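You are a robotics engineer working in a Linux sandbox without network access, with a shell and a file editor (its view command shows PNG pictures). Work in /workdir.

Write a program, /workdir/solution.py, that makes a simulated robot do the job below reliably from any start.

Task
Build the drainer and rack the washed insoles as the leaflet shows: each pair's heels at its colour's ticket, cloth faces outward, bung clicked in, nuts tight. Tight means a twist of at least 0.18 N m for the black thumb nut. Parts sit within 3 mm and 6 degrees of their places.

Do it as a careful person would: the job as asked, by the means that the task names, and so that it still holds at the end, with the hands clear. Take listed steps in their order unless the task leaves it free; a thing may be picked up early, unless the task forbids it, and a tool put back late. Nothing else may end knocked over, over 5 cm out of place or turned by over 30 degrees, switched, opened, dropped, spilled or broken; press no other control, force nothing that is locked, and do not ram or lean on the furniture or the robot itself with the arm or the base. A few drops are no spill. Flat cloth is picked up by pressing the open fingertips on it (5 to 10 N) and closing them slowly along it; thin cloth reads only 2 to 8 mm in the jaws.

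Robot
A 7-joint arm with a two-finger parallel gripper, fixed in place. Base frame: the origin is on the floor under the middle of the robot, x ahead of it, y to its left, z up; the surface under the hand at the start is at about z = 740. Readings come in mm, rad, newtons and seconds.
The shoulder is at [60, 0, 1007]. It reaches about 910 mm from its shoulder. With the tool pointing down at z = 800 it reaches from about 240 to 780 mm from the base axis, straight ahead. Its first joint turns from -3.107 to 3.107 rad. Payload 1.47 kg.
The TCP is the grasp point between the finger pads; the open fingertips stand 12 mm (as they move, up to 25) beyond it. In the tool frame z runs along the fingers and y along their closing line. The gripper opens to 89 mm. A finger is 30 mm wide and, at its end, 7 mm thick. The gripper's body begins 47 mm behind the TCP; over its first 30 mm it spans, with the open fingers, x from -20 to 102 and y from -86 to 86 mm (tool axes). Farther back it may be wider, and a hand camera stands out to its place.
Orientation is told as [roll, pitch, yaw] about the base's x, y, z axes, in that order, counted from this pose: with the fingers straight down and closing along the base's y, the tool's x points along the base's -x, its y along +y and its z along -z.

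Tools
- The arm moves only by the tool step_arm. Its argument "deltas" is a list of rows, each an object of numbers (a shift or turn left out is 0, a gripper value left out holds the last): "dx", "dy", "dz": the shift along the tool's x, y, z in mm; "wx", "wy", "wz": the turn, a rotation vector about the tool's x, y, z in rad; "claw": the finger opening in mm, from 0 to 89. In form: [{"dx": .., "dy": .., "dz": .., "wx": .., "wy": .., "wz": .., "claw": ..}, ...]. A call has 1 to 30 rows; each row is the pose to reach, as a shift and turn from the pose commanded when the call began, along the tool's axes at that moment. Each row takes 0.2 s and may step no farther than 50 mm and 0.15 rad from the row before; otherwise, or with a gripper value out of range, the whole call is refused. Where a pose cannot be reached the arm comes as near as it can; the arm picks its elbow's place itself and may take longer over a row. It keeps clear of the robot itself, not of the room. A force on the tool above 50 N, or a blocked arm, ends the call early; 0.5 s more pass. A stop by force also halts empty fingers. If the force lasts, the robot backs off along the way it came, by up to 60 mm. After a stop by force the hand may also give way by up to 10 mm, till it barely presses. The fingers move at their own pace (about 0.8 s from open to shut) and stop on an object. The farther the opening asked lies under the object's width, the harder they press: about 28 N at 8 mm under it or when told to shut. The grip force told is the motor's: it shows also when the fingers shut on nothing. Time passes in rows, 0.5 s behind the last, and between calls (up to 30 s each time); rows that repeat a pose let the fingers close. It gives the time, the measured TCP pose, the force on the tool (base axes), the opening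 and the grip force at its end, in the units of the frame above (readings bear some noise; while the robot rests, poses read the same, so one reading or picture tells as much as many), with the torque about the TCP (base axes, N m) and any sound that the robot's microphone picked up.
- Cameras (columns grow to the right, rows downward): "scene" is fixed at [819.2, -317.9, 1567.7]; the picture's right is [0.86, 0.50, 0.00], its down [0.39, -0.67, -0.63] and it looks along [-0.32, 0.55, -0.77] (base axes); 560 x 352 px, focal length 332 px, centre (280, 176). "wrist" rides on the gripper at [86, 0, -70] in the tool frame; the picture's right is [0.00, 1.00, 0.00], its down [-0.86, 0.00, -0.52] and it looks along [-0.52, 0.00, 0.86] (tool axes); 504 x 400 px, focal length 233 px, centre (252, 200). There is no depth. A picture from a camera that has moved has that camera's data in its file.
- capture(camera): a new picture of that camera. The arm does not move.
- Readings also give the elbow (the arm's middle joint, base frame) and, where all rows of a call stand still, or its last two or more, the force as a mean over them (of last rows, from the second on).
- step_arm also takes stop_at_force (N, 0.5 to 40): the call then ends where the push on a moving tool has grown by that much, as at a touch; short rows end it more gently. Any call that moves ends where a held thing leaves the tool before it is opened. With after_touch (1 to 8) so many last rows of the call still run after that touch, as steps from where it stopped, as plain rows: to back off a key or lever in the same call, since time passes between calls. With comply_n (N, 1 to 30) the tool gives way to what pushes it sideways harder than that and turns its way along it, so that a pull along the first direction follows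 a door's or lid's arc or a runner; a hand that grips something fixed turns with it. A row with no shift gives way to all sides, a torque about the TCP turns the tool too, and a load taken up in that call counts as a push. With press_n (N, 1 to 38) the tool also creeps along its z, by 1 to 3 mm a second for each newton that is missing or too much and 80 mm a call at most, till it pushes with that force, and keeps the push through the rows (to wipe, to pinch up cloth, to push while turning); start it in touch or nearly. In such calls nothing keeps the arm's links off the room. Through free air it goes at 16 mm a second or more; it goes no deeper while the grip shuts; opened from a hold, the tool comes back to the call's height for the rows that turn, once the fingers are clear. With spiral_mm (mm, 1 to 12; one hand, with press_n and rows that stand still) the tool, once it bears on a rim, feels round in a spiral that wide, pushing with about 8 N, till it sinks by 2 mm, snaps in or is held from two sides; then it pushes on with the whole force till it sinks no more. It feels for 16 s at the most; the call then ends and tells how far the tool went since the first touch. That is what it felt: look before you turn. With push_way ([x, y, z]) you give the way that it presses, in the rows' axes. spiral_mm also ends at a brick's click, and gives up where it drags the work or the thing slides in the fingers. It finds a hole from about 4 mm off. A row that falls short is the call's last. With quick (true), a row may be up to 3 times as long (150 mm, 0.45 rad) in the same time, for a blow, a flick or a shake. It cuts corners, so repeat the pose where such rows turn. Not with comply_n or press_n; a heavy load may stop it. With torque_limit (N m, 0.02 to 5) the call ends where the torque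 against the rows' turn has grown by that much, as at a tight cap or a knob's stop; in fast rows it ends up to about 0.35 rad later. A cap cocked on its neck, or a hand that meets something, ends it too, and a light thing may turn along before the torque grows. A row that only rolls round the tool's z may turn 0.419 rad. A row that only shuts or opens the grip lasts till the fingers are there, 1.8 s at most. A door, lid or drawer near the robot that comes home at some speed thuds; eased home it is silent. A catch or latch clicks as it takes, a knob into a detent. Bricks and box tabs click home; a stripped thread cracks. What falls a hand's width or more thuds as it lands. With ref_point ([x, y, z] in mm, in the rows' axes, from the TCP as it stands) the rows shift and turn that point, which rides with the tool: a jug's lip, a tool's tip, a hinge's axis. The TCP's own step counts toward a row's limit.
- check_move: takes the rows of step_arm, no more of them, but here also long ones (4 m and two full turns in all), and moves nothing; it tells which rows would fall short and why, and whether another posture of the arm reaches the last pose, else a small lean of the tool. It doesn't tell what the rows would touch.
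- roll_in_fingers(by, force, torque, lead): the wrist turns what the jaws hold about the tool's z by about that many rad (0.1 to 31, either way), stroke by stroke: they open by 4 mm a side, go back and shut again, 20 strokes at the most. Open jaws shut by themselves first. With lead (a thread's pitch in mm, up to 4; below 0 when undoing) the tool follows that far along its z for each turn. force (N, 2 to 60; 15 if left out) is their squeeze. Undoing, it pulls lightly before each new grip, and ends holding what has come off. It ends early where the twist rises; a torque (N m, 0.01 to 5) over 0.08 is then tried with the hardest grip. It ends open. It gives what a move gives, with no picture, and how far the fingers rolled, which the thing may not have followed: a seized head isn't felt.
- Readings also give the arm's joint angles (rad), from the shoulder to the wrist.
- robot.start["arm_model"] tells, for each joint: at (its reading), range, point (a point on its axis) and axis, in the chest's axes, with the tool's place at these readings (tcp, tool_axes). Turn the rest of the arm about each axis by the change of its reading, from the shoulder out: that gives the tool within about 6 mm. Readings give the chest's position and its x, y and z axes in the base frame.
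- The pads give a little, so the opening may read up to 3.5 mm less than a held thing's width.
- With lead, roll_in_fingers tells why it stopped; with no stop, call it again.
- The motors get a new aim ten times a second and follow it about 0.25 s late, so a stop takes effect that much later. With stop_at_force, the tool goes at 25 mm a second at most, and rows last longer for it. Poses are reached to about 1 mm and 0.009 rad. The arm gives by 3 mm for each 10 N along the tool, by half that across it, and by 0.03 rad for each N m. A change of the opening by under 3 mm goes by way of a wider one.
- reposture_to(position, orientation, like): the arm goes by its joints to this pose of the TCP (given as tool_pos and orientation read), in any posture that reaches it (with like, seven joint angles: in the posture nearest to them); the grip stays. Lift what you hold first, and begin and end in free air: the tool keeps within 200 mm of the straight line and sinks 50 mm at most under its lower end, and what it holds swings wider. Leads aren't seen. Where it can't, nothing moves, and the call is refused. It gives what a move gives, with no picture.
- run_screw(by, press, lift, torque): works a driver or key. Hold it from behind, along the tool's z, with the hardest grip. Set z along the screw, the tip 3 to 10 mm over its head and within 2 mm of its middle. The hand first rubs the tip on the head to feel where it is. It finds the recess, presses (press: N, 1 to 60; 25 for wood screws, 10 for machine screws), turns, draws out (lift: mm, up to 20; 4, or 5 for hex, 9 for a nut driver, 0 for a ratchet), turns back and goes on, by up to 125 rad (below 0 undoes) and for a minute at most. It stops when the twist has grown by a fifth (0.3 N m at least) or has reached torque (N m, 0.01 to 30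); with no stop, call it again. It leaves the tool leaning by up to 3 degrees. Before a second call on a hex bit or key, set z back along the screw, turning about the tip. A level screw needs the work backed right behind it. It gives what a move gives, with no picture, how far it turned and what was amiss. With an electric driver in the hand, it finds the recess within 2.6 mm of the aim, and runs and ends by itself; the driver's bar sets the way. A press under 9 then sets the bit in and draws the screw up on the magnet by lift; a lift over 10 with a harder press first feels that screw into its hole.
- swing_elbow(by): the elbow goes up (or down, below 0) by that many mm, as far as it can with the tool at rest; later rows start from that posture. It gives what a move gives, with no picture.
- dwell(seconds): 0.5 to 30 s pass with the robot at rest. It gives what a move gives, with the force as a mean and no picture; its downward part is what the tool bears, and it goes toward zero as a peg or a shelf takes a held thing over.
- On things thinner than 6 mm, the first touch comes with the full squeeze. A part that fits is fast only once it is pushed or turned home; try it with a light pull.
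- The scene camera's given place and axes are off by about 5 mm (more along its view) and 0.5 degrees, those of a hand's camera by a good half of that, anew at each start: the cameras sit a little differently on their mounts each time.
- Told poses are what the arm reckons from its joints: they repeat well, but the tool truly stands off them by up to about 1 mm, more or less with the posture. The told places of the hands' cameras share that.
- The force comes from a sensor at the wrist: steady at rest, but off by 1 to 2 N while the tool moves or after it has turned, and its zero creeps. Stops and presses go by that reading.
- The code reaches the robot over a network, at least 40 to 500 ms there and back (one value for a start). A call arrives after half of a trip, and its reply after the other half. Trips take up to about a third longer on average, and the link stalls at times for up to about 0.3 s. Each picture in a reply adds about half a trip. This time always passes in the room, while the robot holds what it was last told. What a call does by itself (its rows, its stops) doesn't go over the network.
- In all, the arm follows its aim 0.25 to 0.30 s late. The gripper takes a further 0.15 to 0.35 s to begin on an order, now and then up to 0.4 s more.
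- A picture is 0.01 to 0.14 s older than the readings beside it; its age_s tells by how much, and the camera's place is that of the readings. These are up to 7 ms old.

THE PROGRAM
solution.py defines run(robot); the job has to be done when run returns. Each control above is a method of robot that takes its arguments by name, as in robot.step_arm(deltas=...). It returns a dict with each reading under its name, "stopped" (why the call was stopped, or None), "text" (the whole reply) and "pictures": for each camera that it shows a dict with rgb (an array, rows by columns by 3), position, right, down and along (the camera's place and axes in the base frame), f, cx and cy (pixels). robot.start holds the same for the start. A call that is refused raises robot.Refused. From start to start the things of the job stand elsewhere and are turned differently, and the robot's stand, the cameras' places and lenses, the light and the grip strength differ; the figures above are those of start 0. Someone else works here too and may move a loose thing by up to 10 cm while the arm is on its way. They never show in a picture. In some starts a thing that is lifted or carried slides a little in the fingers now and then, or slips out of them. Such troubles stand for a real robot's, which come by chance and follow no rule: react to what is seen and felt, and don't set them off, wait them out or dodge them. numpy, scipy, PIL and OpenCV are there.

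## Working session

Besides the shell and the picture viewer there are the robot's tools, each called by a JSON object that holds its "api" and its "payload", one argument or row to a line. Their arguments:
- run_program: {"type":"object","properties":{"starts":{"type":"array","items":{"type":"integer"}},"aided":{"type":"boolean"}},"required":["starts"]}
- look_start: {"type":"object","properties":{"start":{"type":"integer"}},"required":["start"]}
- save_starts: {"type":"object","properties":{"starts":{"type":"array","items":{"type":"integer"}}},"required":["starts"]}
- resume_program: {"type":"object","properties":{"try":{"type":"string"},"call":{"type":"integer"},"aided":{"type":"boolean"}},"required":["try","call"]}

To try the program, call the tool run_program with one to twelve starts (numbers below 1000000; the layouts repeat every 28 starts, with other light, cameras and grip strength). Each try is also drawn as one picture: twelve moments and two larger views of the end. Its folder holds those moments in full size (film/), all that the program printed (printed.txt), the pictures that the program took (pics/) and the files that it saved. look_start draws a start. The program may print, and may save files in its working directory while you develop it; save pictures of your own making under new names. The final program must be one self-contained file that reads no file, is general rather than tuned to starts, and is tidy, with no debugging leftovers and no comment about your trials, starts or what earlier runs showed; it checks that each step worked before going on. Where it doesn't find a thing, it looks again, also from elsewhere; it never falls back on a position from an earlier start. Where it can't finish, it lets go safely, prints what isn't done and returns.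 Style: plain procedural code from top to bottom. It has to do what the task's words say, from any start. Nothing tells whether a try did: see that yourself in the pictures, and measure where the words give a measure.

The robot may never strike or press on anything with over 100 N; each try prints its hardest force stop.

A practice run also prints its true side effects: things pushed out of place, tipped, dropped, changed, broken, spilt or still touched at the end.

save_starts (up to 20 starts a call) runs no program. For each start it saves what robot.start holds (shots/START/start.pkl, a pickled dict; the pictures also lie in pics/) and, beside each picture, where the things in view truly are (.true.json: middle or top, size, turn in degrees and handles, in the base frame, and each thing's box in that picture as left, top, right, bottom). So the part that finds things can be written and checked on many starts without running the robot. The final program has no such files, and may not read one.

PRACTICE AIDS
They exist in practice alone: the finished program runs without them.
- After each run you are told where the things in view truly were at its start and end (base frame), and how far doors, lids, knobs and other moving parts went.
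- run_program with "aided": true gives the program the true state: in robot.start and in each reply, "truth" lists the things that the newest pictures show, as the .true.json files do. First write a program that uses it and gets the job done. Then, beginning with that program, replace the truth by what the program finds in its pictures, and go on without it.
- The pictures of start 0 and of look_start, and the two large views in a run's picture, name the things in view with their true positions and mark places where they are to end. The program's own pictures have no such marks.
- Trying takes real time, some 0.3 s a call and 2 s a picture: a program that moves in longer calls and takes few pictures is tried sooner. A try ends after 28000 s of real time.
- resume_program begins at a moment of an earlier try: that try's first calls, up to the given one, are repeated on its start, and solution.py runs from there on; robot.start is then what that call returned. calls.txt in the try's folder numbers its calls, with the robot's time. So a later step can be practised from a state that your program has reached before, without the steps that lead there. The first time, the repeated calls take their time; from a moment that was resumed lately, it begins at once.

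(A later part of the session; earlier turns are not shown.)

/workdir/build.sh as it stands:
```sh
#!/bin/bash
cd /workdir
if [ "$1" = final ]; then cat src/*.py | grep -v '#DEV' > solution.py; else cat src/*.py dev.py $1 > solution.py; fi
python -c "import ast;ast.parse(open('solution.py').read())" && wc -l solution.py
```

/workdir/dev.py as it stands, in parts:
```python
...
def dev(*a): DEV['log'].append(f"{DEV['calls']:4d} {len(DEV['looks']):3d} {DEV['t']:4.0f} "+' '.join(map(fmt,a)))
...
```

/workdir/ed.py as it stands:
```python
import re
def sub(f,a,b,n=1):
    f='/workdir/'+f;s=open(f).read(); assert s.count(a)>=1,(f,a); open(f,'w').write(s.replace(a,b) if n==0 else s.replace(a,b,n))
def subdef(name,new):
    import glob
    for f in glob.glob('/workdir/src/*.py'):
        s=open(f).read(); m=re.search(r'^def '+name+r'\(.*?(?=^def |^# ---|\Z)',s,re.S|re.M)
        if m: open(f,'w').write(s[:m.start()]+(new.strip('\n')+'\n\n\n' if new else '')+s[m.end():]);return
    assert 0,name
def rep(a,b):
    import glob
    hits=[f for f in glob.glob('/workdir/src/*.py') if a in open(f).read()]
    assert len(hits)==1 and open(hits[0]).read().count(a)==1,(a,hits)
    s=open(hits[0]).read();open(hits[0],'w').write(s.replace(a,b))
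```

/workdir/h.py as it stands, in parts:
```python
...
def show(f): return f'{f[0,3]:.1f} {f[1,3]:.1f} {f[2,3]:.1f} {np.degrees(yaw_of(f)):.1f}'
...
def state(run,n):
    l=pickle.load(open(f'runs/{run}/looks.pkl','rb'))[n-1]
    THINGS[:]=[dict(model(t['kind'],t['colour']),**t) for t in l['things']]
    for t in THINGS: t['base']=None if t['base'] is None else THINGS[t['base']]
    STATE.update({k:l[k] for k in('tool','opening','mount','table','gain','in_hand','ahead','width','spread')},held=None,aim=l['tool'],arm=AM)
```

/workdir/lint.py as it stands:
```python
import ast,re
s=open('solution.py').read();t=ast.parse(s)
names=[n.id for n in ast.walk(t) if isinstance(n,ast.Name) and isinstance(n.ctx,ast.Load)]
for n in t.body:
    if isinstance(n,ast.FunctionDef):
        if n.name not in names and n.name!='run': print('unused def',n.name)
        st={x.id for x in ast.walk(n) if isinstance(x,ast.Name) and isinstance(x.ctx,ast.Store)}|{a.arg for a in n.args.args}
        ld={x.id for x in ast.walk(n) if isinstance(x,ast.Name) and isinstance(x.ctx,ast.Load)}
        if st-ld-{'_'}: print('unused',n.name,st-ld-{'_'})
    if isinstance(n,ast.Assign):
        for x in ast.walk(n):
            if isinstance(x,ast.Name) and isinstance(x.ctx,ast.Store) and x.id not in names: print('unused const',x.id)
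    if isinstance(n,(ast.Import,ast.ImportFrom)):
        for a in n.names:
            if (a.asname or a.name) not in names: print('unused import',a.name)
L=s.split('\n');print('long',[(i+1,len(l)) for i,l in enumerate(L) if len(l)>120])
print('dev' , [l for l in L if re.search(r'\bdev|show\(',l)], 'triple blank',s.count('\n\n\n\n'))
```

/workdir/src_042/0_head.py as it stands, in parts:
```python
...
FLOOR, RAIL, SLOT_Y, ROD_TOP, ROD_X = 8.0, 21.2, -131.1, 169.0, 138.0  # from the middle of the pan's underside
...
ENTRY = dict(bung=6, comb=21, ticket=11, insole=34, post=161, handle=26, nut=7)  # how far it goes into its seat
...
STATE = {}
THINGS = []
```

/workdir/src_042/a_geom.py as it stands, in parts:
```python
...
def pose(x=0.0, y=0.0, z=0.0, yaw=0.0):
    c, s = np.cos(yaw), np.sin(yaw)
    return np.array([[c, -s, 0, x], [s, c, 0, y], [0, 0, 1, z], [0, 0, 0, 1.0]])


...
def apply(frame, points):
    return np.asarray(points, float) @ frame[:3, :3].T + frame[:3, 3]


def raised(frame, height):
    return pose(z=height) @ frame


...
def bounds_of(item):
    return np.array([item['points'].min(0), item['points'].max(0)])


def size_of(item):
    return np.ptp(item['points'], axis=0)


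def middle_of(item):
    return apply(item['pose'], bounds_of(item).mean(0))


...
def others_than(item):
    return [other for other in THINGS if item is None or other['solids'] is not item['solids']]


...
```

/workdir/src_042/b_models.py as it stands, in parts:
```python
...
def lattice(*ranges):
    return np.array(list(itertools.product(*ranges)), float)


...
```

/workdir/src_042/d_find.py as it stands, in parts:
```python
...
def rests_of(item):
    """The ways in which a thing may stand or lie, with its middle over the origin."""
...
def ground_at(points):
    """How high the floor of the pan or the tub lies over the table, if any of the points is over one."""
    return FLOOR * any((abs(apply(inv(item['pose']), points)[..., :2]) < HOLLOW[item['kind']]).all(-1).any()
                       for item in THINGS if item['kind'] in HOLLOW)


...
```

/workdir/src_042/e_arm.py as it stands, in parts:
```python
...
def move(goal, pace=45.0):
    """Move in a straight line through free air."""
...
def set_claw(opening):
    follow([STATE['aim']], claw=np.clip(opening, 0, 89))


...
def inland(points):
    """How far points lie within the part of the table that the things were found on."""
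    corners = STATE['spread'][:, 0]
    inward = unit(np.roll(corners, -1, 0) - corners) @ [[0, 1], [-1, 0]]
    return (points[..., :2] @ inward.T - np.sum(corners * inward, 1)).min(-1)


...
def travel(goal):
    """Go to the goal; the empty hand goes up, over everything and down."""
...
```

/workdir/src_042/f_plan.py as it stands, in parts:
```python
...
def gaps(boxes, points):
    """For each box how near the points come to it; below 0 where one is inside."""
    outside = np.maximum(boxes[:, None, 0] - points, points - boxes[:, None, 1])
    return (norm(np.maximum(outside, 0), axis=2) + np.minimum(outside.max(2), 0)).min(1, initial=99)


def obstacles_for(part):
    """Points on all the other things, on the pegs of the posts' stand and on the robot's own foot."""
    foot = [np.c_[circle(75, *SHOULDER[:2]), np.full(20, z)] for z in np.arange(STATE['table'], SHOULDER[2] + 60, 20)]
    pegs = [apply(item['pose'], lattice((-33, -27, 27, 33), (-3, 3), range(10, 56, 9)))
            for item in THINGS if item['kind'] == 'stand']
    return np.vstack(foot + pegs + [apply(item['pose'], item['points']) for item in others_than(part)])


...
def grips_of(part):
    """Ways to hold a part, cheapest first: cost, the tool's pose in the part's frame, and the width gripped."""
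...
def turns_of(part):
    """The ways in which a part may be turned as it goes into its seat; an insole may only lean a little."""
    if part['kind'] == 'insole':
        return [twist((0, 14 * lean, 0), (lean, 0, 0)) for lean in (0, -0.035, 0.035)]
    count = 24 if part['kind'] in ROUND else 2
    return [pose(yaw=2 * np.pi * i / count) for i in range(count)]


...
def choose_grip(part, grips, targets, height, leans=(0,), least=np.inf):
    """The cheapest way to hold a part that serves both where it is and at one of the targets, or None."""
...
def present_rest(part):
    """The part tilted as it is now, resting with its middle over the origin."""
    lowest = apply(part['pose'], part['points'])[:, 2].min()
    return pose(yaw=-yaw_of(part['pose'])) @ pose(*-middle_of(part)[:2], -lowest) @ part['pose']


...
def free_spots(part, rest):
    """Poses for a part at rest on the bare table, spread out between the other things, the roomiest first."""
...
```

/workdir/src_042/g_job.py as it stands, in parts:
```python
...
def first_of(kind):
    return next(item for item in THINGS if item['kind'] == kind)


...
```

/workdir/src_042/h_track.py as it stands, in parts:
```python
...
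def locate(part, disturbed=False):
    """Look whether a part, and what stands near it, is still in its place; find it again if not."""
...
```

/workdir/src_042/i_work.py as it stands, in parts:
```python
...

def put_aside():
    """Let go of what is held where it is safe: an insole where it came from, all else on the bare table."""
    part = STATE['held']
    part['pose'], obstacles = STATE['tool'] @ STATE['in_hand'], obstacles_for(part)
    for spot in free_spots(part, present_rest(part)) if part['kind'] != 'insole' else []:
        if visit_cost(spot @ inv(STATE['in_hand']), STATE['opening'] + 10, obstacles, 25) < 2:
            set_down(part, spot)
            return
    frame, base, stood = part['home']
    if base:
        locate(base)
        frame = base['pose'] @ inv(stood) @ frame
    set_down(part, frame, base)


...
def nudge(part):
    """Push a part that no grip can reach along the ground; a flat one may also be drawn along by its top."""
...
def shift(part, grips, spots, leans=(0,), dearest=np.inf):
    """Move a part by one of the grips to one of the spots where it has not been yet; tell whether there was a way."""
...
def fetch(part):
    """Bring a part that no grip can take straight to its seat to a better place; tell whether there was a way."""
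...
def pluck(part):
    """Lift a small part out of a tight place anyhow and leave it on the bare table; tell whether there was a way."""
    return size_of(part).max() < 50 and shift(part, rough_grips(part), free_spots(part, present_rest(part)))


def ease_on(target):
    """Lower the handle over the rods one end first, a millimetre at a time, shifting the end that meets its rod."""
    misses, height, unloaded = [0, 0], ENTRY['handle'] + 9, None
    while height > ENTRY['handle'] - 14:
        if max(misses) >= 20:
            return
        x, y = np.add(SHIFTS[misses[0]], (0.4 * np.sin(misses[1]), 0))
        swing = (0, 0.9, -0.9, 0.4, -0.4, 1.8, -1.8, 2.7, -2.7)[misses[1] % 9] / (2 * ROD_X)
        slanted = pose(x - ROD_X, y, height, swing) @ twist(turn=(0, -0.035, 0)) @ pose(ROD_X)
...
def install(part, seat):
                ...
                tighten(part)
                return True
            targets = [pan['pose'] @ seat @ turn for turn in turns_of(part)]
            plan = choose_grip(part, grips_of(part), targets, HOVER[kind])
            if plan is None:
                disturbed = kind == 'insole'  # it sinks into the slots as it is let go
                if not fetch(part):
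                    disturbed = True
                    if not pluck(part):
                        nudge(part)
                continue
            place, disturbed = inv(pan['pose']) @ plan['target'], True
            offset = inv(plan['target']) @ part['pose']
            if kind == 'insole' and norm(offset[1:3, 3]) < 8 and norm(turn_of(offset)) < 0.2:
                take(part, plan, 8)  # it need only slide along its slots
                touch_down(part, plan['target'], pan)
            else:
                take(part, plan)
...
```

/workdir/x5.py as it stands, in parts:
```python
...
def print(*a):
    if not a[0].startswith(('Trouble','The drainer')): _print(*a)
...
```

View /workdir/v/a.png

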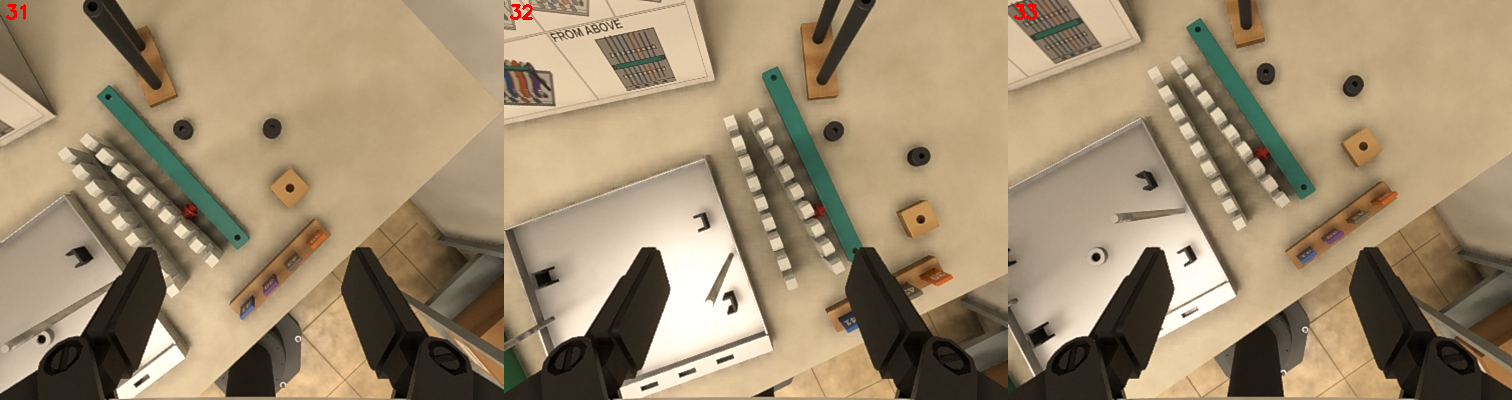

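```bash
cd /workdir && export OMP_NUM_THREADS=1 && diff -rq src src_042; cat > w3.py <<'EOF'
from ed import *
rep('''def ease_on(target):''','''def make_room(part):
    """Set aside the nearest loose part that hems a fallen one in; tell whether there was a way."""
    def distance(other):
        return gaps(bounds_of(part)[None], apply(inv(part['pose']) @ other['pose'], other['points']))[0]

    for other in sorted(others_than(part), key=distance):
        if other['kind'] in ENTRY and other['base'] is None and distance(other) < 45:
            other.update(astray=True, fetched_from=other['fetched_from'] + (other['pose'],))
            moved = shift(other, grips_of(other), free_spots(other, present_rest(other)))
            other['astray'] = False
            if moved:
                return True
    return False


def ease_on(target):''')
rep("""                put_aside()
            if part['base'] is not pan:
""","""                put_aside()
            for other in others_than(part):
                if other.pop('astray', False):
                    locate(other, True)
            if part['base'] is not pan:
""")
rep("""                    if not pluck(part):
                        nudge(part)""","""                    if not (pluck(part) or make_room(part)):
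                        nudge(part)""")
EOF
python w3.py && cat > x7.py <<'EOF'

_install=install
def lanes():
    L=[t for t in THINGS if t['kind'] in('comb','handle')];out=[]
    for a in L:
        for b in L:
            if a is b: continue
            for x in range(-80,81,10):
                p=apply(a['pose'],(x,0,0));q=apply(inv(b['pose']),p)
                if abs(q[0])<100:
                    wa,wb=size_of(a)[1]/2,size_of(b)[1]/2;gap=abs(q[1])-wa-wb
                    if gap>23: out.append((gap,apply(b['pose'],(q[0],np.sign(q[1])*(wb+gap/2),0))))
    return sorted(out,key=lambda e:e[0])
def install(part,seat):
    if part['kind']=='bung':
        gap,p=lanes()[0];dev(' LANE',gap,p)
        try:
            locate(part)
            T=[pose(*p[:2],STATE['table']+44,a) for a in np.arange(12)*np.pi/6]
            plan=choose_grip(part,grips_of(part),T,25);take(part,plan);tool=plan['target']@inv(STATE['in_hand'])
            travel(raised(tool,25));move(tool);set_claw(26);part.update(pose=plan['target']);STATE['held']=None;move(raised(tool,30))
        except RuntimeError as e: dev(' HOOK',e)
    if part['kind']=='ticket':
        h=first_of('handle');locate(h);dev(' HANDLE',show(h['pose']))
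        choose_grip(h,grips_of(h),[first_of('pan')['pose']@pose(z=FLOOR+135)@t for t in turns_of(h)],40)
        raise SystemError('enough')
    return _install(part,seat)
EOF
cat > t71.py <<'EOF'
exec(open('h.py').read());exec(open('x7.py').read())
def take(part,plan,lift=None): print(' take',part['kind'],show(part['pose']),'->',show(plan['target']))
def set_down(part,frame,base=None): part['pose']=frame
state('041_start163',26);b=first_of('bung');gap,p=lanes()[0];print(gap,p)
b['base']=None;b['pose']=pose(*p,0.8)@rests_of(b)[2]
for i in range(4):
    t=time.time()
    if fetch(b) or pluck(b): print('got it',time.time()-t);break
    print(make_room(b),time.time()-t)
EOF
timeout 300 python t71.py; ./build.sh final && python lint.py && ./build.sh x7.py
```

```text
23.137768002308917 [639.71 107.28 740.14]
False 13.006298542022705
False 12.709977149963379
False 12.452735424041748
False 13.38173532485962
1987 solution.py
long []
dev [] triple blank 0
2088 solution.py
```

```bash
cd /workdir && export OMP_NUM_THREADS=1 && sed -n '/^def free_spots/,/^def rests_of/p' src/f_plan.py | head -30; cat > t72.py <<'EOF'
exec(open('h.py').read());exec(open('x7.py').read())
state('041_start163',26);b=first_of('bung');gap,p=lanes()[0]
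b['base']=None;b['pose']=pose(*p,0.8)@rests_of(b)[2]
for o in THINGS:
    if o['kind'] in('comb','handle'):
        S=free_spots(o,present_rest(o));print(o['kind'],show(o['pose']),gaps(bounds_of(b)[None],apply(inv(b['pose'])@o['pose'],o['points'])),[show(s) for s in S],bool(choose_grip(o,grips_of(o),S,25)))
print(STATE['spread'][:,0],STATE['ahead'])
for t in THINGS:
    if t['base'] is None: print(t['kind'],show(t['pose']))
EOF
timeout 300 python t72.py; grep -n "spread" src/*.py | cut -c1-200
```

```text
def free_spots(part, rest):
    """Poses for a part at rest on the bare table, spread out between the other things, the roomiest first."""
    obstacles, points, spots, spread = obstacles_for(part), apply(rest, part['points']), [], []
    bounds = np.array([[(*points.min(0)[:2], -9), (*points.max(0)[:2], 999)]])
    corners = lattice(*bounds[0].T[:2], [0])
    for radius, bearing, yaw in lattice(range(360, 641, 40), STATE['ahead'] + np.arange(-1.2, 1.2, 0.05), np.arange(6)):
        frame = pose(*SHOULDER[:2], STATE['table'], bearing) @ pose(radius, yaw=yaw * np.pi / 6)
        if inland(apply(frame, corners)).min() > 5 and not ground_at(frame[:3, 3]):
            room = gaps(bounds, apply(inv(frame), obstacles))[0]
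            if room > 14:
                spots.append((min(room, 60) - norm(frame[:2, 3] - part['pose'][:2, 3]) / 30, frame))
    for _, frame in sorted(spots, key=lambda spot: -spot[0]):
        if len(spread) < 8 and all(norm(frame[:3, 3] - other[:3, 3]) > 50 for other in spread):
            spread.append(frame)
    spots = [frame @ turn @ rest for frame in spread for turn in spins_for(part, rest)]
    tall = on_end(dict(part, pose=rest))
    if part['kind'] in HALF_SPAN and not tall or abs(rest[2, 2]) > 0.9:
        return spots
    # To be turned up later, the part must face so that the hand can come at its top aslant.
    tops = [apply(spot, (0, 0, size_of(part)[2])) + (0, 0, 0 if tall else 31) for spot in spots]
    tools = [tool_at(top, np.arctan2(-spot[1, 2], -spot[0, 2]), 1.15 if tall else 0.7)
             for top, spot in zip(tops, spots)]
    return [spot for spot, tool in zip(spots, tools) if visit_cost(tool, 34, obstacles, 20) < 0.6 + 0.4 * tall]


handle 702.1 134.1 740.1 44.5 [0.2] [] False
comb 653.3 150.4 740.1 48.3 [1.99] [] False
comb 623.6 189.1 740.1 40.2 [52.11] ['630.2 186.8 740.1 48.1', '630.2 186.8 740.1 -131.9', '561.6 137.0 740.1 45.3', '561.6 137.0 740.1 -134.7', '657.5 229.4 740.1 51.0', '657.5 229.4 740.1 -129.0'] True
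[[ 906.44  178.76]
 [ 905.27  181.25]
 [ 897.79  197.18]
 [ 888.9   216.1 ]
 [ 887.73  218.58]
 [ 568.03  694.17]
 [ 203.07  707.54]
 [ 201.61  707.51]
 [ 195.74  707.39]
 [ 194.28  707.36]
 [ 193.02  706.6 ]
 [ 190.51  705.08]
 [ 186.75  702.8 ]
 [ 176.68  692.31]
 [  62.6   573.42]
 [  22.34  531.46]
 [  15.63  524.47]
 [  12.27  520.97]
 [  11.56  519.69]
 [   8.03  513.26]
 [   8.06  511.8 ]
 [   8.21  504.46]
 [  12.77  496.94]
 [ 484.9    23.16]
 [ 513.77   -3.95]
 [ 539.42  -28.05]
 [ 609.98  -94.32]
 [ 613.18  -97.33]
 [ 684.32 -150.19]
 [ 685.87 -151.25]
 [ 687.67 -151.79]
 [ 689.54 -151.74]
 [ 691.31 -151.12]
 [ 692.81 -149.98]
 [ 693.87 -148.44]] 0.6665100138095346
pan 450.5 311.0 740.1 -51.0
leaflet 663.2 500.3 740.1 26.1
tub 189.0 526.0 740.1 46.2
stand 848.7 175.9 740.1 25.2
strip 559.6 -25.8 740.1 136.7
handle 702.1 134.1 740.1 44.5
bung 632.9 113.9 753.2 45.8
block 677.7 -35.2 740.1 135.4
comb 653.3 150.4 740.1 48.3
comb 623.6 189.1 740.1 40.2
nut 764.1 -7.3 740.1 133.1
nut 757.8 122.4 740.1 133.1
src/d_find.py:34:    spread = dict(steel=0.06, pale=0.2, black=0.2).get(colour, 0.07 + 0.3 * float(norm(known - known.mean())))
src/d_find.py:36:    return np.exp(-(tint / spread) ** 2 - (shade / 0.3) ** 2)
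src/e_arm.py:209:    corners = STATE['spread'][:, 0]
src/f_plan.py:195:    """Poses for a part at rest on the bare table, spread out between the other things, the roomiest first."""
src/f_plan.py:196:    obstacles, points, spots, spread = obstacles_for(part), apply(rest, part['points']), [], []
src/f_plan.py:206:        if len(spread) < 8 and all(norm(frame[:3, 3] - other[:3, 3]) > 50 for other in spread):
src/f_plan.py:207:            spread.append(frame)
src/f_plan.py:208:    spots = [frame @ turn @ rest for frame in spread for turn in spins_for(part, rest)]
src/g_job.py:81:    STATE['spread'] = cv2.convexHull(np.float32(points[points[:, 2] < STATE['table'] + 5, :2]))
```

```bash
cd /workdir && export OMP_NUM_THREADS=1 && cat > w4.py <<'EOF'
from ed import *
subdef('make_room','''
def room_round(item, frame, points):
    return gaps(bounds_of(item)[None], apply(inv(frame), points))[0]


def spots_away(item, points):
    """Poses near a loose thing's own that are free and farther from the points, the best first."""
    obstacles, now, spots = obstacles_for(item), room_round(item, item['pose'], points), []
    obstacles, corners = obstacles[norm(obstacles - middle_of(item), axis=1) < 330], lattice(*bounds_of(item).T)
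    for x, y, yaw in lattice(range(-120, 121, 20), range(-60, 61, 10), np.arange(-3, 4) * 0.12):
        frame = item['pose'] @ pose(x, y, 0, yaw)
        away = room_round(item, frame, points)
        if away > now + 8 and inland(apply(frame, corners)).min() > 0 and not ground_at(frame[:3, 3]):
            room = room_round(item, frame, obstacles)
            if room > 8:
                spots.append((min(away, 50) + min(room, 20) - np.hypot(x, y) / 20, frame))
    return [frame for _, frame in sorted(spots, key=lambda spot: -spot[0])[:6]]


def make_room(part):
    """Move the nearest loose part that hems a fallen one in away from it; tell whether there was a way."""
    points = apply(part['pose'], part['points'])
    for other in sorted(others_than(part), key=lambda item: room_round(item, item['pose'], points)):
        loose = other['kind'] in ENTRY and other['base'] is None and other['pose'][2, 2] > 0.99
        if loose and room_round(other, other['pose'], points) < 40:
            other['astray'] = True
            moved = shift(other, grips_of(other), spots_away(other, points))
            other['astray'] = False
            if moved:
                return True
    return False
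''')
EOF
python w4.py; cat > t71.py <<'EOF'
exec(open('h.py').read());exec(open('x7.py').read())
def take(part,plan,lift=None): print('  take',part['kind'],show(part['pose']),'->',show(plan['target']))
def set_down(part,frame,base=None): part['pose']=frame
for a in sys.argv[1:]:
    r,k=a.split(':');state(r,26);b=first_of('bung');L=lanes()
    if len(L)<=int(k): continue
    gap,p=L[int(k)];print(a,round(gap),p)
    b['base']=None;b['pose']=pose(*p,0.8+int(k))@rests_of(b)[2]
    for i in range(5):
        if fetch(b) or pluck(b): print('  got it');break
        if not make_room(b): print('  NO WAY');break
EOF
(timeout 400 python t71.py 041_start163:0 041_start163:8 041_start163:16 041_start163:25 039_start401:0 > o1.txt 2>&1 & timeout 400 python t71.py 039_start402:0 039_start404:0 039_start404:9 039_start408:0 039_start407:0 039_start410:0 > o2.txt 2>&1; wait); cat o1.txt o2.txt
```

```text
041_start163:0 23 [639.71 107.28 740.14]
  take comb 653.3 150.4 740.1 48.3 -> 706.6 210.1 740.1 34.5
  take bung 632.9 113.9 753.2 45.8 -> 702.9 36.2 744.7 -146.2
  got it
041_start163:8 25 [687.39 217.47 740.15]
  take comb 653.3 150.4 740.1 48.3 -> 619.2 127.2 740.1 34.5
  take comb 623.6 189.1 740.1 40.2 -> 604.2 212.0 740.1 40.2
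  take bung 681.8 209.7 753.2 144.2 -> 700.4 51.9 753.2 -11.2
  got it
041_start163:16 27 [675.38 144.62 740.15]
  take comb 653.3 150.4 740.1 48.3 -> 625.1 148.8 740.1 41.4
  take bung 683.8 140.2 753.2 -117.4 -> 693.4 -108.2 753.2 -25.5
  got it
041_start163:25 29 [696.06 166.29 740.15]
  take comb 653.3 150.4 740.1 48.3 -> 625.1 148.8 740.1 41.4
  take bung 690.2 173.8 753.2 38.2 -> 702.9 36.2 744.7 -146.2
  got it
039_start401:0 24 [532.13 136.67 740.07]
  take comb 595.4 173.4 740.1 45.3 -> 665.7 244.5 740.1 45.3
  take bung 525.3 143.3 753.2 45.8 -> 494.7 469.8 744.6 46.5
  got it
039_start402:0 58 [538.06 182.81 740.07]
  take bung 531.2 189.4 753.2 45.8 -> 659.3 74.5 744.6 -142.3
  got it
039_start404:0 23 [ 594.24 -218.01  740.03]
  take comb 513.1 -199.6 740.0 0.1 -> 593.0 -139.4 740.0 -6.8
  take bung 587.4 -211.4 753.1 45.8 -> 692.1 100.5 753.1 8.2
  got it
039_start404:9 24 [ 563.51 -218.39  740.03]
  take comb 513.1 -199.6 740.0 0.1 -> 593.0 -139.4 740.0 0.1
  take bung 567.0 -227.3 753.1 -158.5 -> 692.1 100.5 753.1 8.2
  got it
039_start408:0 29 [ 453.25 -222.16  740.11]
  take comb 523.8 -200.3 740.1 0.4 -> 603.8 -199.7 740.1 -13.4
  take bung 446.4 -215.5 753.2 45.8 -> 706.6 13.2 753.2 -44.4
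  got it
039_start407:0 44 [646.7  282.65 740.1 ]
  take bung 639.9 289.3 753.2 45.8 -> 601.2 341.7 753.2 -146.9
  got it
039_start410:0 23 [618.48  95.91 740.08]
  take comb 668.6 172.6 740.1 45.1 -> 710.9 215.1 740.1 38.2
  take bung 611.6 102.5 753.2 45.8 -> 663.3 26.1 744.6 -146.9
  got it
```

```bash
cd /workdir && ./build.sh final && python lint.py && ./build.sh x7.py
```

```text
2004 solution.py
long []
dev [] triple blank 0
2105 solution.py
```

{"api": "run_program", "payload": {
  "starts": [527,401,404,408,410,523],
  "aided": true
}}

```text
start 527: the program ran to its end; ended at 467 s after 251 calls; force stops 0; side effects: none; picture: runs/044_start527/film.png
truly, at the start (base frame, mm): drainer pan middle [451.0, 311.0, 824.0], turned -51.0 degrees; slotted comb middle [624.0, 188.0, 764.0], turned 40.0 degrees; slotted comb middle [654.0, 150.0, 764.0], turned 48.0 degrees; washed grey insole middle [219.0, 496.0, 792.0], turned -44.0 degrees; washed grey insole middle [158.0, 554.0, 792.0], turned -44.0 degrees; grey ticket middle [575.0, -41.0, 764.0], turned -43.0 degrees; washed blue insole middle [259.0, 457.0, 791.0], turned -44.0 degrees; washed blue insole middle [118.0, 593.0, 791.0], turned -44.0 degrees; blue ticket middle [511.0, 19.0, 764.0], turned -43.0 degrees; washed orange insole middle [178.0, 535.0, 789.0], turned -44.0 degrees; washed orange insole middle [239.0, 476.0, 789.0], turned -44.0 degrees; orange ticket middle [607.0, -72.0, 764.0], turned -43.0 degrees; washed purple insole middle [138.0, 574.0, 788.0], turned -44.0 degrees; washed purple insole middle [199.0, 515.0, 788.0], turned -44.0 degrees; purple ticket middle [543.0, -11.0, 764.0], turned -43.0 degrees; carrying handle middle [702.0,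 133.0, 746.0], turned 44.0 degrees
truly, at the end (base frame, mm): drainer pan middle [451.0, 311.0, 824.0], turned -51.0 degrees; slotted comb middle [498.0, 348.0, 772.0], turned -51.0 degrees; slotted comb middle [404.0, 272.0, 772.0], turned -51.0 degrees; washed grey insole middle [219.0, 496.0, 792.0], turned -44.0 degrees; washed grey insole middle [158.0, 554.0, 792.0], turned -44.0 degrees; grey ticket middle [575.0, -41.0, 764.0], turned -43.0 degrees; washed blue insole middle [259.0, 457.0, 791.0], turned -44.0 degrees; washed blue insole middle [118.0, 593.0, 791.0], turned -44.0 degrees; blue ticket middle [511.0, 19.0, 764.0], turned -43.0 degrees; washed orange insole middle [178.0, 535.0, 789.0], turned -44.0 degrees; washed orange insole middle [239.0, 476.0, 789.0], turned -44.0 degrees; washed purple insole middle [138.0, 574.0, 788.0], turned -44.0 degrees; washed purple insole middle [199.0, 515.0, 788.0], turned -44.0 degrees; purple ticket middle [543.0, -11.0, 764.0], turned -43.0 degrees; carrying handle middle [702.0, 133.0, 746.0], turned 44.0 degrees; handle post middle [823.0, 163.0, 817.0], turned -65.0 degrees
CRASH SystemError('enough')

start 401: the program ran to its end; ended at 556 s after 286 calls; force stops 0; side effects: none; picture: runs/044_start401/film.png
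truly, at the start (base frame, mm): drainer pan middle [399.0, 325.0, 824.0], turned -42.0 degrees; slotted comb middle [581.0, 217.0, 764.0], turned 47.0 degrees; slotted comb middle [596.0, 173.0, 764.0], turned 45.0 degrees; washed grey insole middle [208.0, 587.0, 792.0], turned -16.0 degrees; washed grey insole middle [127.0, 611.0, 792.0], turned -16.0 degrees; grey ticket middle [527.0, 7.0, 764.0], turned -43.0 degrees; washed blue insole middle [262.0, 571.0, 791.0], turned -16.0 degrees; washed blue insole middle [74.0, 627.0, 791.0], turned -16.0 degrees; blue ticket middle [463.0, 67.0, 764.0], turned -43.0 degrees; washed orange insole middle [154.0, 603.0, 789.0], turned -16.0 degrees; washed orange insole middle [235.0, 579.0, 789.0], turned -16.0 degrees; orange ticket middle [559.0, -23.0, 764.0], turned -43.0 degrees; washed purple insole middle [101.0, 619.0, 788.0], turned -16.0 degrees; washed purple insole middle [181.0, 595.0, 788.0], turned -16.0 degrees; purple ticket middle [495.0, 37.0, 764.0], turned -43.0 degrees; carrying handle middle [676.0, 196.0, 746.0], turned 46.0 degrees
truly, at the end (base frame, mm): drainer pan middle [399.0, 325.0, 824.0], turned -42.0 degrees; slotted comb middle [359.0, 279.0, 772.0], turned -41.0 degrees; slotted comb middle [439.0, 369.0, 772.0], turned -41.0 degrees; washed grey insole middle [208.0, 587.0, 792.0], turned -16.0 degrees; washed grey insole middle [127.0, 611.0, 792.0], turned -16.0 degrees; grey ticket middle [527.0, 7.0, 764.0], turned -43.0 degrees; washed blue insole middle [262.0, 571.0, 791.0], turned -16.0 degrees; washed blue insole middle [74.0, 627.0, 791.0], turned -16.0 degrees; blue ticket middle [463.0, 67.0, 764.0], turned -43.0 degrees; washed orange insole middle [154.0,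 603.0, 789.0], turned -16.0 degrees; washed orange insole middle [235.0, 579.0, 789.0], turned -16.0 degrees; orange ticket middle [559.0, -23.0, 764.0], turned -43.0 degrees; washed purple insole middle [101.0, 619.0, 788.0], turned -16.0 degrees; washed purple insole middle [181.0, 595.0, 788.0], turned -16.0 degrees; purple ticket middle [495.0, 37.0, 764.0], turned -43.0 degrees; carrying handle middle [676.0, 196.0, 746.0], turned 46.0 degrees
CRASH SystemError('enough')

start 404: the program ran to its end; ended at 634 s after 328 calls; force stops 0; side effects: none; picture: runs/044_start404/film.png
truly, at the start (base frame, mm): drainer pan middle [457.0, 41.0, 824.0], turned -88.0 degrees; slotted comb middle [493.0, -163.0, 764.0], turned -3.0 degrees; slotted comb middle [513.0, -200.0, 764.0], turned 0.0 degrees; washed grey insole middle [508.0, 345.0, 792.0], turned -90.0 degrees; washed grey insole middle [508.0, 429.0, 792.0], turned -90.0 degrees; grey ticket middle [313.0, -288.0, 764.0], turned -96.0 degrees; washed blue insole middle [508.0, 289.0, 791.0], turned -90.0 degrees; washed blue insole middle [508.0, 485.0, 791.0], turned -90.0 degrees; blue ticket middle [322.0, -200.0, 764.0], turned -96.0 degrees; washed orange insole middle [508.0, 401.0, 789.0], turned -90.0 degrees; washed orange insole middle [508.0, 317.0, 789.0], turned -90.0 degrees; orange ticket middle [308.0, -332.0, 764.0], turned -96.0 degrees; washed purple insole middle [508.0, 457.0, 788.0], turned -90.0 degrees; washed purple insole middle [508.0, 373.0, 788.0], turned -90.0 degrees; purple ticket middle [317.0, -244.0, 764.0], turned -96.0 degrees; carrying handle middle [534.0, -244.0, 746.0], turned 1.0 degrees
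truly, at the end (base frame, mm): drainer pan middle [457.0, 41.0, 824.0], turned -88.0 degrees; slotted comb middle [396.0, 39.0, 772.0], turned -88.0 degrees; slotted comb middle [517.0, 43.0, 772.0], turned 92.0 degrees; grey ticket middle [313.0, -288.0, 764.0], turned -96.0 degrees; washed blue insole middle [508.0, 289.0, 791.0], turned -90.0 degrees; washed blue insole middle [508.0, 485.0, 791.0], turned -90.0 degrees; blue ticket middle [322.0, -200.0, 764.0], turned -96.0 degrees; orange ticket middle [308.0, -332.0, 764.0], turned -96.0 degrees; purple ticket middle [317.0, -244.0, 764.0], turned -96.0 degrees; carrying handle middle [534.0, -244.0, 746.0], turned 1.0 degrees; handle post middle [563.0, -330.0, 817.0], turned -77.0 degrees; handle post middle [621.0, -316.0, 817.0], turned -77.0 degrees; drain bung middle [456.0, 41.0, 760.0], turned -119.0 degrees; black thumb nut middle [461.0, -333.0, 746.0], turned -85.0 degrees; black thumb nut middle [489.0, -419.0, 746.0], turned -170.0 degrees; peg block middle [592.0, -323.0, 762.0], turned -77.0 degrees
CRASH SystemError('enough')

start 408: the program ran to its end; ended at 530 s after 274 calls; force stops 0; side effects: none; picture: runs/044_start408/film.png
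truly, at the start (base frame, mm): drainer pan middle [458.0, 44.0, 824.0], turned -92.0 degrees; slotted comb middle [556.0, -154.0, 764.0], turned -3.0 degrees; slotted comb middle [524.0, -200.0, 764.0], turned 0.0 degrees; washed grey insole middle [494.0, 366.0, 792.0], turned -90.0 degrees; washed grey insole middle [495.0, 450.0, 792.0], turned -90.0 degrees; grey ticket middle [342.0, -269.0, 764.0], turned -85.0 degrees; washed blue insole middle [494.0, 310.0, 791.0], turned -90.0 degrees; washed blue insole middle [495.0, 506.0, 791.0], turned -90.0 degrees; blue ticket middle [334.0, -181.0, 764.0], turned -85.0 degrees; washed orange insole middle [494.0, 422.0, 789.0], turned -90.0 degrees; washed orange insole middle [494.0, 338.0, 789.0], turned -90.0 degrees; orange ticket middle [345.0, -313.0, 764.0], turned -85.0 degrees; washed purple insole middle [495.0, 478.0, 788.0], turned -90.0 degrees; washed purple insole middle [494.0, 394.0, 788.0], turned -90.0 degrees; purple ticket middle [338.0, -225.0, 764.0], turned -85.0 degrees; carrying handle middle [552.0, -252.0, 746.0], turned -1.0 degrees
truly, at the end (base frame, mm): drainer pan middle [458.0, 44.0, 824.0], turned -92.0 degrees; slotted comb middle [397.0, 46.0, 772.0], turned 87.0 degrees; slotted comb middle [517.0, 42.0, 772.0], turned 87.0 degrees; washed grey insole middle [494.0, 366.0, 792.0], turned -90.0 degrees; washed grey insole middle [495.0, 450.0, 792.0], turned -90.0 degrees; grey ticket middle [342.0, -269.0, 764.0], turned -85.0 degrees; washed blue insole middle [494.0, 310.0, 791.0], turned -90.0 degrees; washed blue insole middle [495.0, 506.0, 791.0], turned -90.0 degrees; blue ticket middle [334.0, -181.0, 764.0], turned -85.0 degrees; washed orange insole middle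 [494.0, 422.0, 789.0], turned -90.0 degrees; washed orange insole middle [494.0, 338.0, 789.0], turned -90.0 degrees; orange ticket middle [345.0, -313.0, 764.0], turned -85.0 degrees; washed purple insole middle [495.0, 478.0, 788.0], turned -90.0 degrees; washed purple insole middle [494.0, 394.0, 788.0], turned -90.0 degrees; purple ticket middle [338.0, -225.0, 764.0], turned -85.0 degrees; carrying handle middle [552.0, -252.0, 746.0], turned -1.0 degrees
CRASH SystemError('enough')

start 410: the program ran to its end; ended at 453 s after 247 calls; force stops 0; side effects: none; picture: runs/044_start410/film.png
truly, at the start (base frame, mm): drainer pan middle [468.0, 312.0, 824.0], turned -136.0 degrees; slotted comb middle [614.0, 182.0, 764.0], turned 44.0 degrees; slotted comb middle [669.0, 172.0, 764.0], turned 45.0 degrees; washed grey insole middle [216.0, 510.0, 792.0], turned -35.0 degrees; washed grey insole middle [147.0, 558.0, 792.0], turned -35.0 degrees; grey ticket middle [549.0, -10.0, 764.0], turned -44.0 degrees; washed blue insole middle [262.0, 478.0, 791.0], turned -35.0 degrees; washed blue insole middle [100.0, 590.0, 791.0], turned -35.0 degrees; blue ticket middle [487.0, 52.0, 764.0], turned -44.0 degrees; washed orange insole middle [170.0, 542.0, 789.0], turned -35.0 degrees; washed orange insole middle [239.0, 494.0, 789.0], turned -35.0 degrees; orange ticket middle [581.0, -41.0, 764.0], turned -44.0 degrees; washed purple insole middle [124.0, 574.0, 788.0], turned -35.0 degrees; washed purple insole middle [193.0, 526.0, 788.0], turned -35.0 degrees; purple ticket middle [518.0, 21.0, 764.0], turned -44.0 degrees; carrying handle middle [695.0, 133.0, 746.0], turned 43.0 degrees
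truly, at the end (base frame, mm): drainer pan middle [468.0, 312.0, 824.0], turned -136.0 degrees; slotted comb middle [426.0, 356.0, 772.0], turned 45.0 degrees; slotted comb middle [509.0, 269.0, 772.0], turned 44.0 degrees; washed grey insole middle [216.0, 510.0, 792.0], turned -35.0 degrees; washed grey insole middle [147.0, 558.0, 792.0], turned -35.0 degrees; grey ticket middle [549.0, -10.0, 764.0], turned -44.0 degrees; washed blue insole middle [262.0, 478.0, 791.0], turned -35.0 degrees; washed blue insole middle [100.0, 590.0, 791.0], turned -35.0 degrees; blue ticket middle [487.0, 52.0, 764.0], turned -44.0 degrees; washed orange insole middle [170.0, 542.0, 789.0], turned -35.0 degrees; washed orange insole middle [239.0, 494.0, 789.0], turned -35.0 degrees; orange ticket middle [581.0, -41.0, 764.0], turned -44.0 degrees; purple ticket middle [518.0, 21.0, 764.0], turned -44.0 degrees; carrying handle middle [695.0, 133.0, 746.0], turned 43.0 degrees; handle post middle [816.0, 104.0, 817.0], turned -22.0 degrees; handle post middle [839.0, 160.0, 817.0], turned -22.0 degrees
CRASH SystemError('enough')

start 523: the program ran to its end; ended at 671 s after 319 calls; force stops 0; side effects: none; picture: runs/044_start523/film.png
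truly, at the start (base frame, mm): drainer pan middle [509.0, -52.0, 824.0], turned -88.0 degrees; slotted comb middle [505.0, -263.0, 764.0], turned -2.0 degrees; slotted comb middle [513.0, -300.0, 764.0], turned 0.0 degrees; washed grey insole middle [489.0, 248.0, 792.0], turned -92.0 degrees; washed grey insole middle [491.0, 332.0, 792.0], turned -92.0 degrees; grey ticket middle [313.0, -311.0, 764.0], turned -88.0 degrees; washed blue insole middle [488.0, 192.0, 791.0], turned -92.0 degrees; washed blue insole middle [493.0, 388.0, 791.0], turned -92.0 degrees; blue ticket middle [311.0, -223.0, 764.0], turned -88.0 degrees; washed orange insole middle [491.0, 304.0, 789.0], turned -92.0 degrees; washed orange insole middle [488.0, 220.0, 789.0], turned -92.0 degrees; orange ticket middle [314.0, -354.0, 764.0], turned -88.0 degrees; washed purple insole middle [492.0, 360.0, 788.0], turned -92.0 degrees; washed purple insole middle [490.0, 276.0, 788.0], turned -92.0 degrees; purple ticket middle [312.0, -267.0, 764.0], turned -88.0 degrees; carrying handle middle [592.0, -348.0, 746.0], turned -175.0 degrees
truly, at the end (base frame, mm): drainer pan middle [509.0, -52.0, 824.0], turned -88.0 degrees; slotted comb middle [449.0, -55.0, 772.0], turned -89.0 degrees; slotted comb middle [569.0, -51.0, 772.0], turned -88.0 degrees; washed grey insole middle [489.0, 248.0, 792.0], turned -92.0 degrees; washed grey insole middle [491.0, 332.0, 792.0], turned -92.0 degrees; grey ticket middle [313.0, -311.0, 764.0], turned -88.0 degrees; washed blue insole middle [488.0, 192.0, 791.0], turned -92.0 degrees; washed blue insole middle [493.0, 388.0, 791.0], turned -92.0 degrees; washed orange insole middle [491.0, 304.0, 789.0], turned -92.0 degrees; washed orange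 insole middle [488.0, 220.0, 789.0], turned -92.0 degrees; orange ticket middle [314.0, -354.0, 764.0], turned -88.0 degrees; washed purple insole middle [492.0, 360.0, 788.0], turned -92.0 degrees; washed purple insole middle [490.0, 276.0, 788.0], turned -92.0 degrees; carrying handle middle [592.0, -348.0, 746.0], turned -175.0 degrees; handle post middle [543.0, -419.0, 817.0], turned -86.0 degrees; handle post middle [603.0, -415.0, 817.0], turned -86.0 degrees
Trouble with the red bung: it is not where it was.
CRASH SystemError('enough')
```

```bash
cd /workdir && ./build.sh final && python lint.py; wc -l solution.py; grep -n "FETCH" runs/044_*/log.txt | head -40; diff final_042.py solution.py
```

```text
2004 solution.py
long []
dev [] triple blank 0
2004 solution.py
runs/044_start401/log.txt:46: 127  33  203  FETCH 648.4 290.5 740.1 33.48 1.00 [-0. 0. -1.]
runs/044_start401/log.txt:60: 163  40  292  FETCH 507.8 464.8 744.6 -88.45 0.64 [-0.05 -0. -1. ]
runs/044_start404/log.txt:49: 170  46  293  FETCH 514.5 -134.5 740.1 -176.48 1.00 [-0.14 -0.01 -0.99]
runs/044_start404/log.txt:71: 206  53  381  FETCH 533.4 -209.8 740.1 0.06 1.00 [ 0. 0. -1.]
runs/044_start408/log.txt:46: 126  33  206  FETCH 434.8 -137.1 740.1 176.83 1.00 [-0. 0. -1.]
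runs/044_start408/log.txt:60: 160  40  297  FETCH 689.9 -113.5 744.6 -10.90 0.64 [-0.13 -0.68 -0.72]
runs/044_start410/log.txt:46: 130  33  212  FETCH 711.2 215.3 740.1 38.28 1.00 [-0. 0. -1.]
runs/044_start523/log.txt:48: 144  39  262  FETCH 532.4 -320.0 740.0 6.92 1.00 [-0.14 -0.02 -0.99]
runs/044_start523/log.txt:69: 178  46  350  FETCH 705.0 25.2 744.5 -43.25 0.64 [ 0. 0. -1.]
runs/044_start523/log.txt:84: 203  53  418  FETCH 705.0 25.2 744.5 -43.25 0.64 [-0. 0. -1.]
runs/044_start527/log.txt:49: 129  33  209  FETCH 706.6 208.8 740.2 34.39 1.00 [-0. 0. -1.]
1715a1716,1747
> def room_round(item, frame, points):
>     return gaps(bounds_of(item)[None], apply(inv(frame), points))[0]
> 
> 
> def spots_away(item, points):
>     """Poses near a loose thing's own that are free and farther from the points, the best first."""
>     obstacles, now, spots = obstacles_for(item), room_round(item, item['pose'], points), []
>     obstacles, corners = obstacles[norm(obstacles - middle_of(item), axis=1) < 330], lattice(*bounds_of(item).T)
>     for x, y, yaw in lattice(range(-120, 121, 20), range(-60, 61, 10), np.arange(-3, 4) * 0.12):
>         frame = item['pose'] @ pose(x, y, 0, yaw)
>         away = room_round(item, frame, points)
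>         if away > now + 8 and inland(apply(frame, corners)).min() > 0 and not ground_at(frame[:3, 3]):
>             room = room_round(item, frame, obstacles)
>             if room > 8:
>                 spots.append((min(away, 50) + min(room, 20) - np.hypot(x, y) / 20, frame))
>     return [frame for _, frame in sorted(spots, key=lambda spot: -spot[0])[:6]]
> 
> 
> def make_room(part):
>     """Move the nearest loose part that hems a fallen one in away from it; tell whether there was a way."""
>     points = apply(part['pose'], part['points'])
>     for other in sorted(others_than(part), key=lambda item: room_round(item, item['pose'], points)):
>         loose = other['kind'] in ENTRY and other['base'] is None and other['pose'][2, 2] > 0.99
>         if loose and room_round(other, other['pose'], points) < 40:
>             other['astray'] = True
>             moved = shift(other, grips_of(other), spots_away(other, points))
>             other['astray'] = False
>             if moved:
>                 return True
>     return False
> 
> 
1881a1914,1916
>             for other in others_than(part):
>                 if other.pop('astray', False):
>                     locate(other, True)
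1893c1928
<                     if not pluck(part):
---
>                     if not (pluck(part) or make_room(part)):
```

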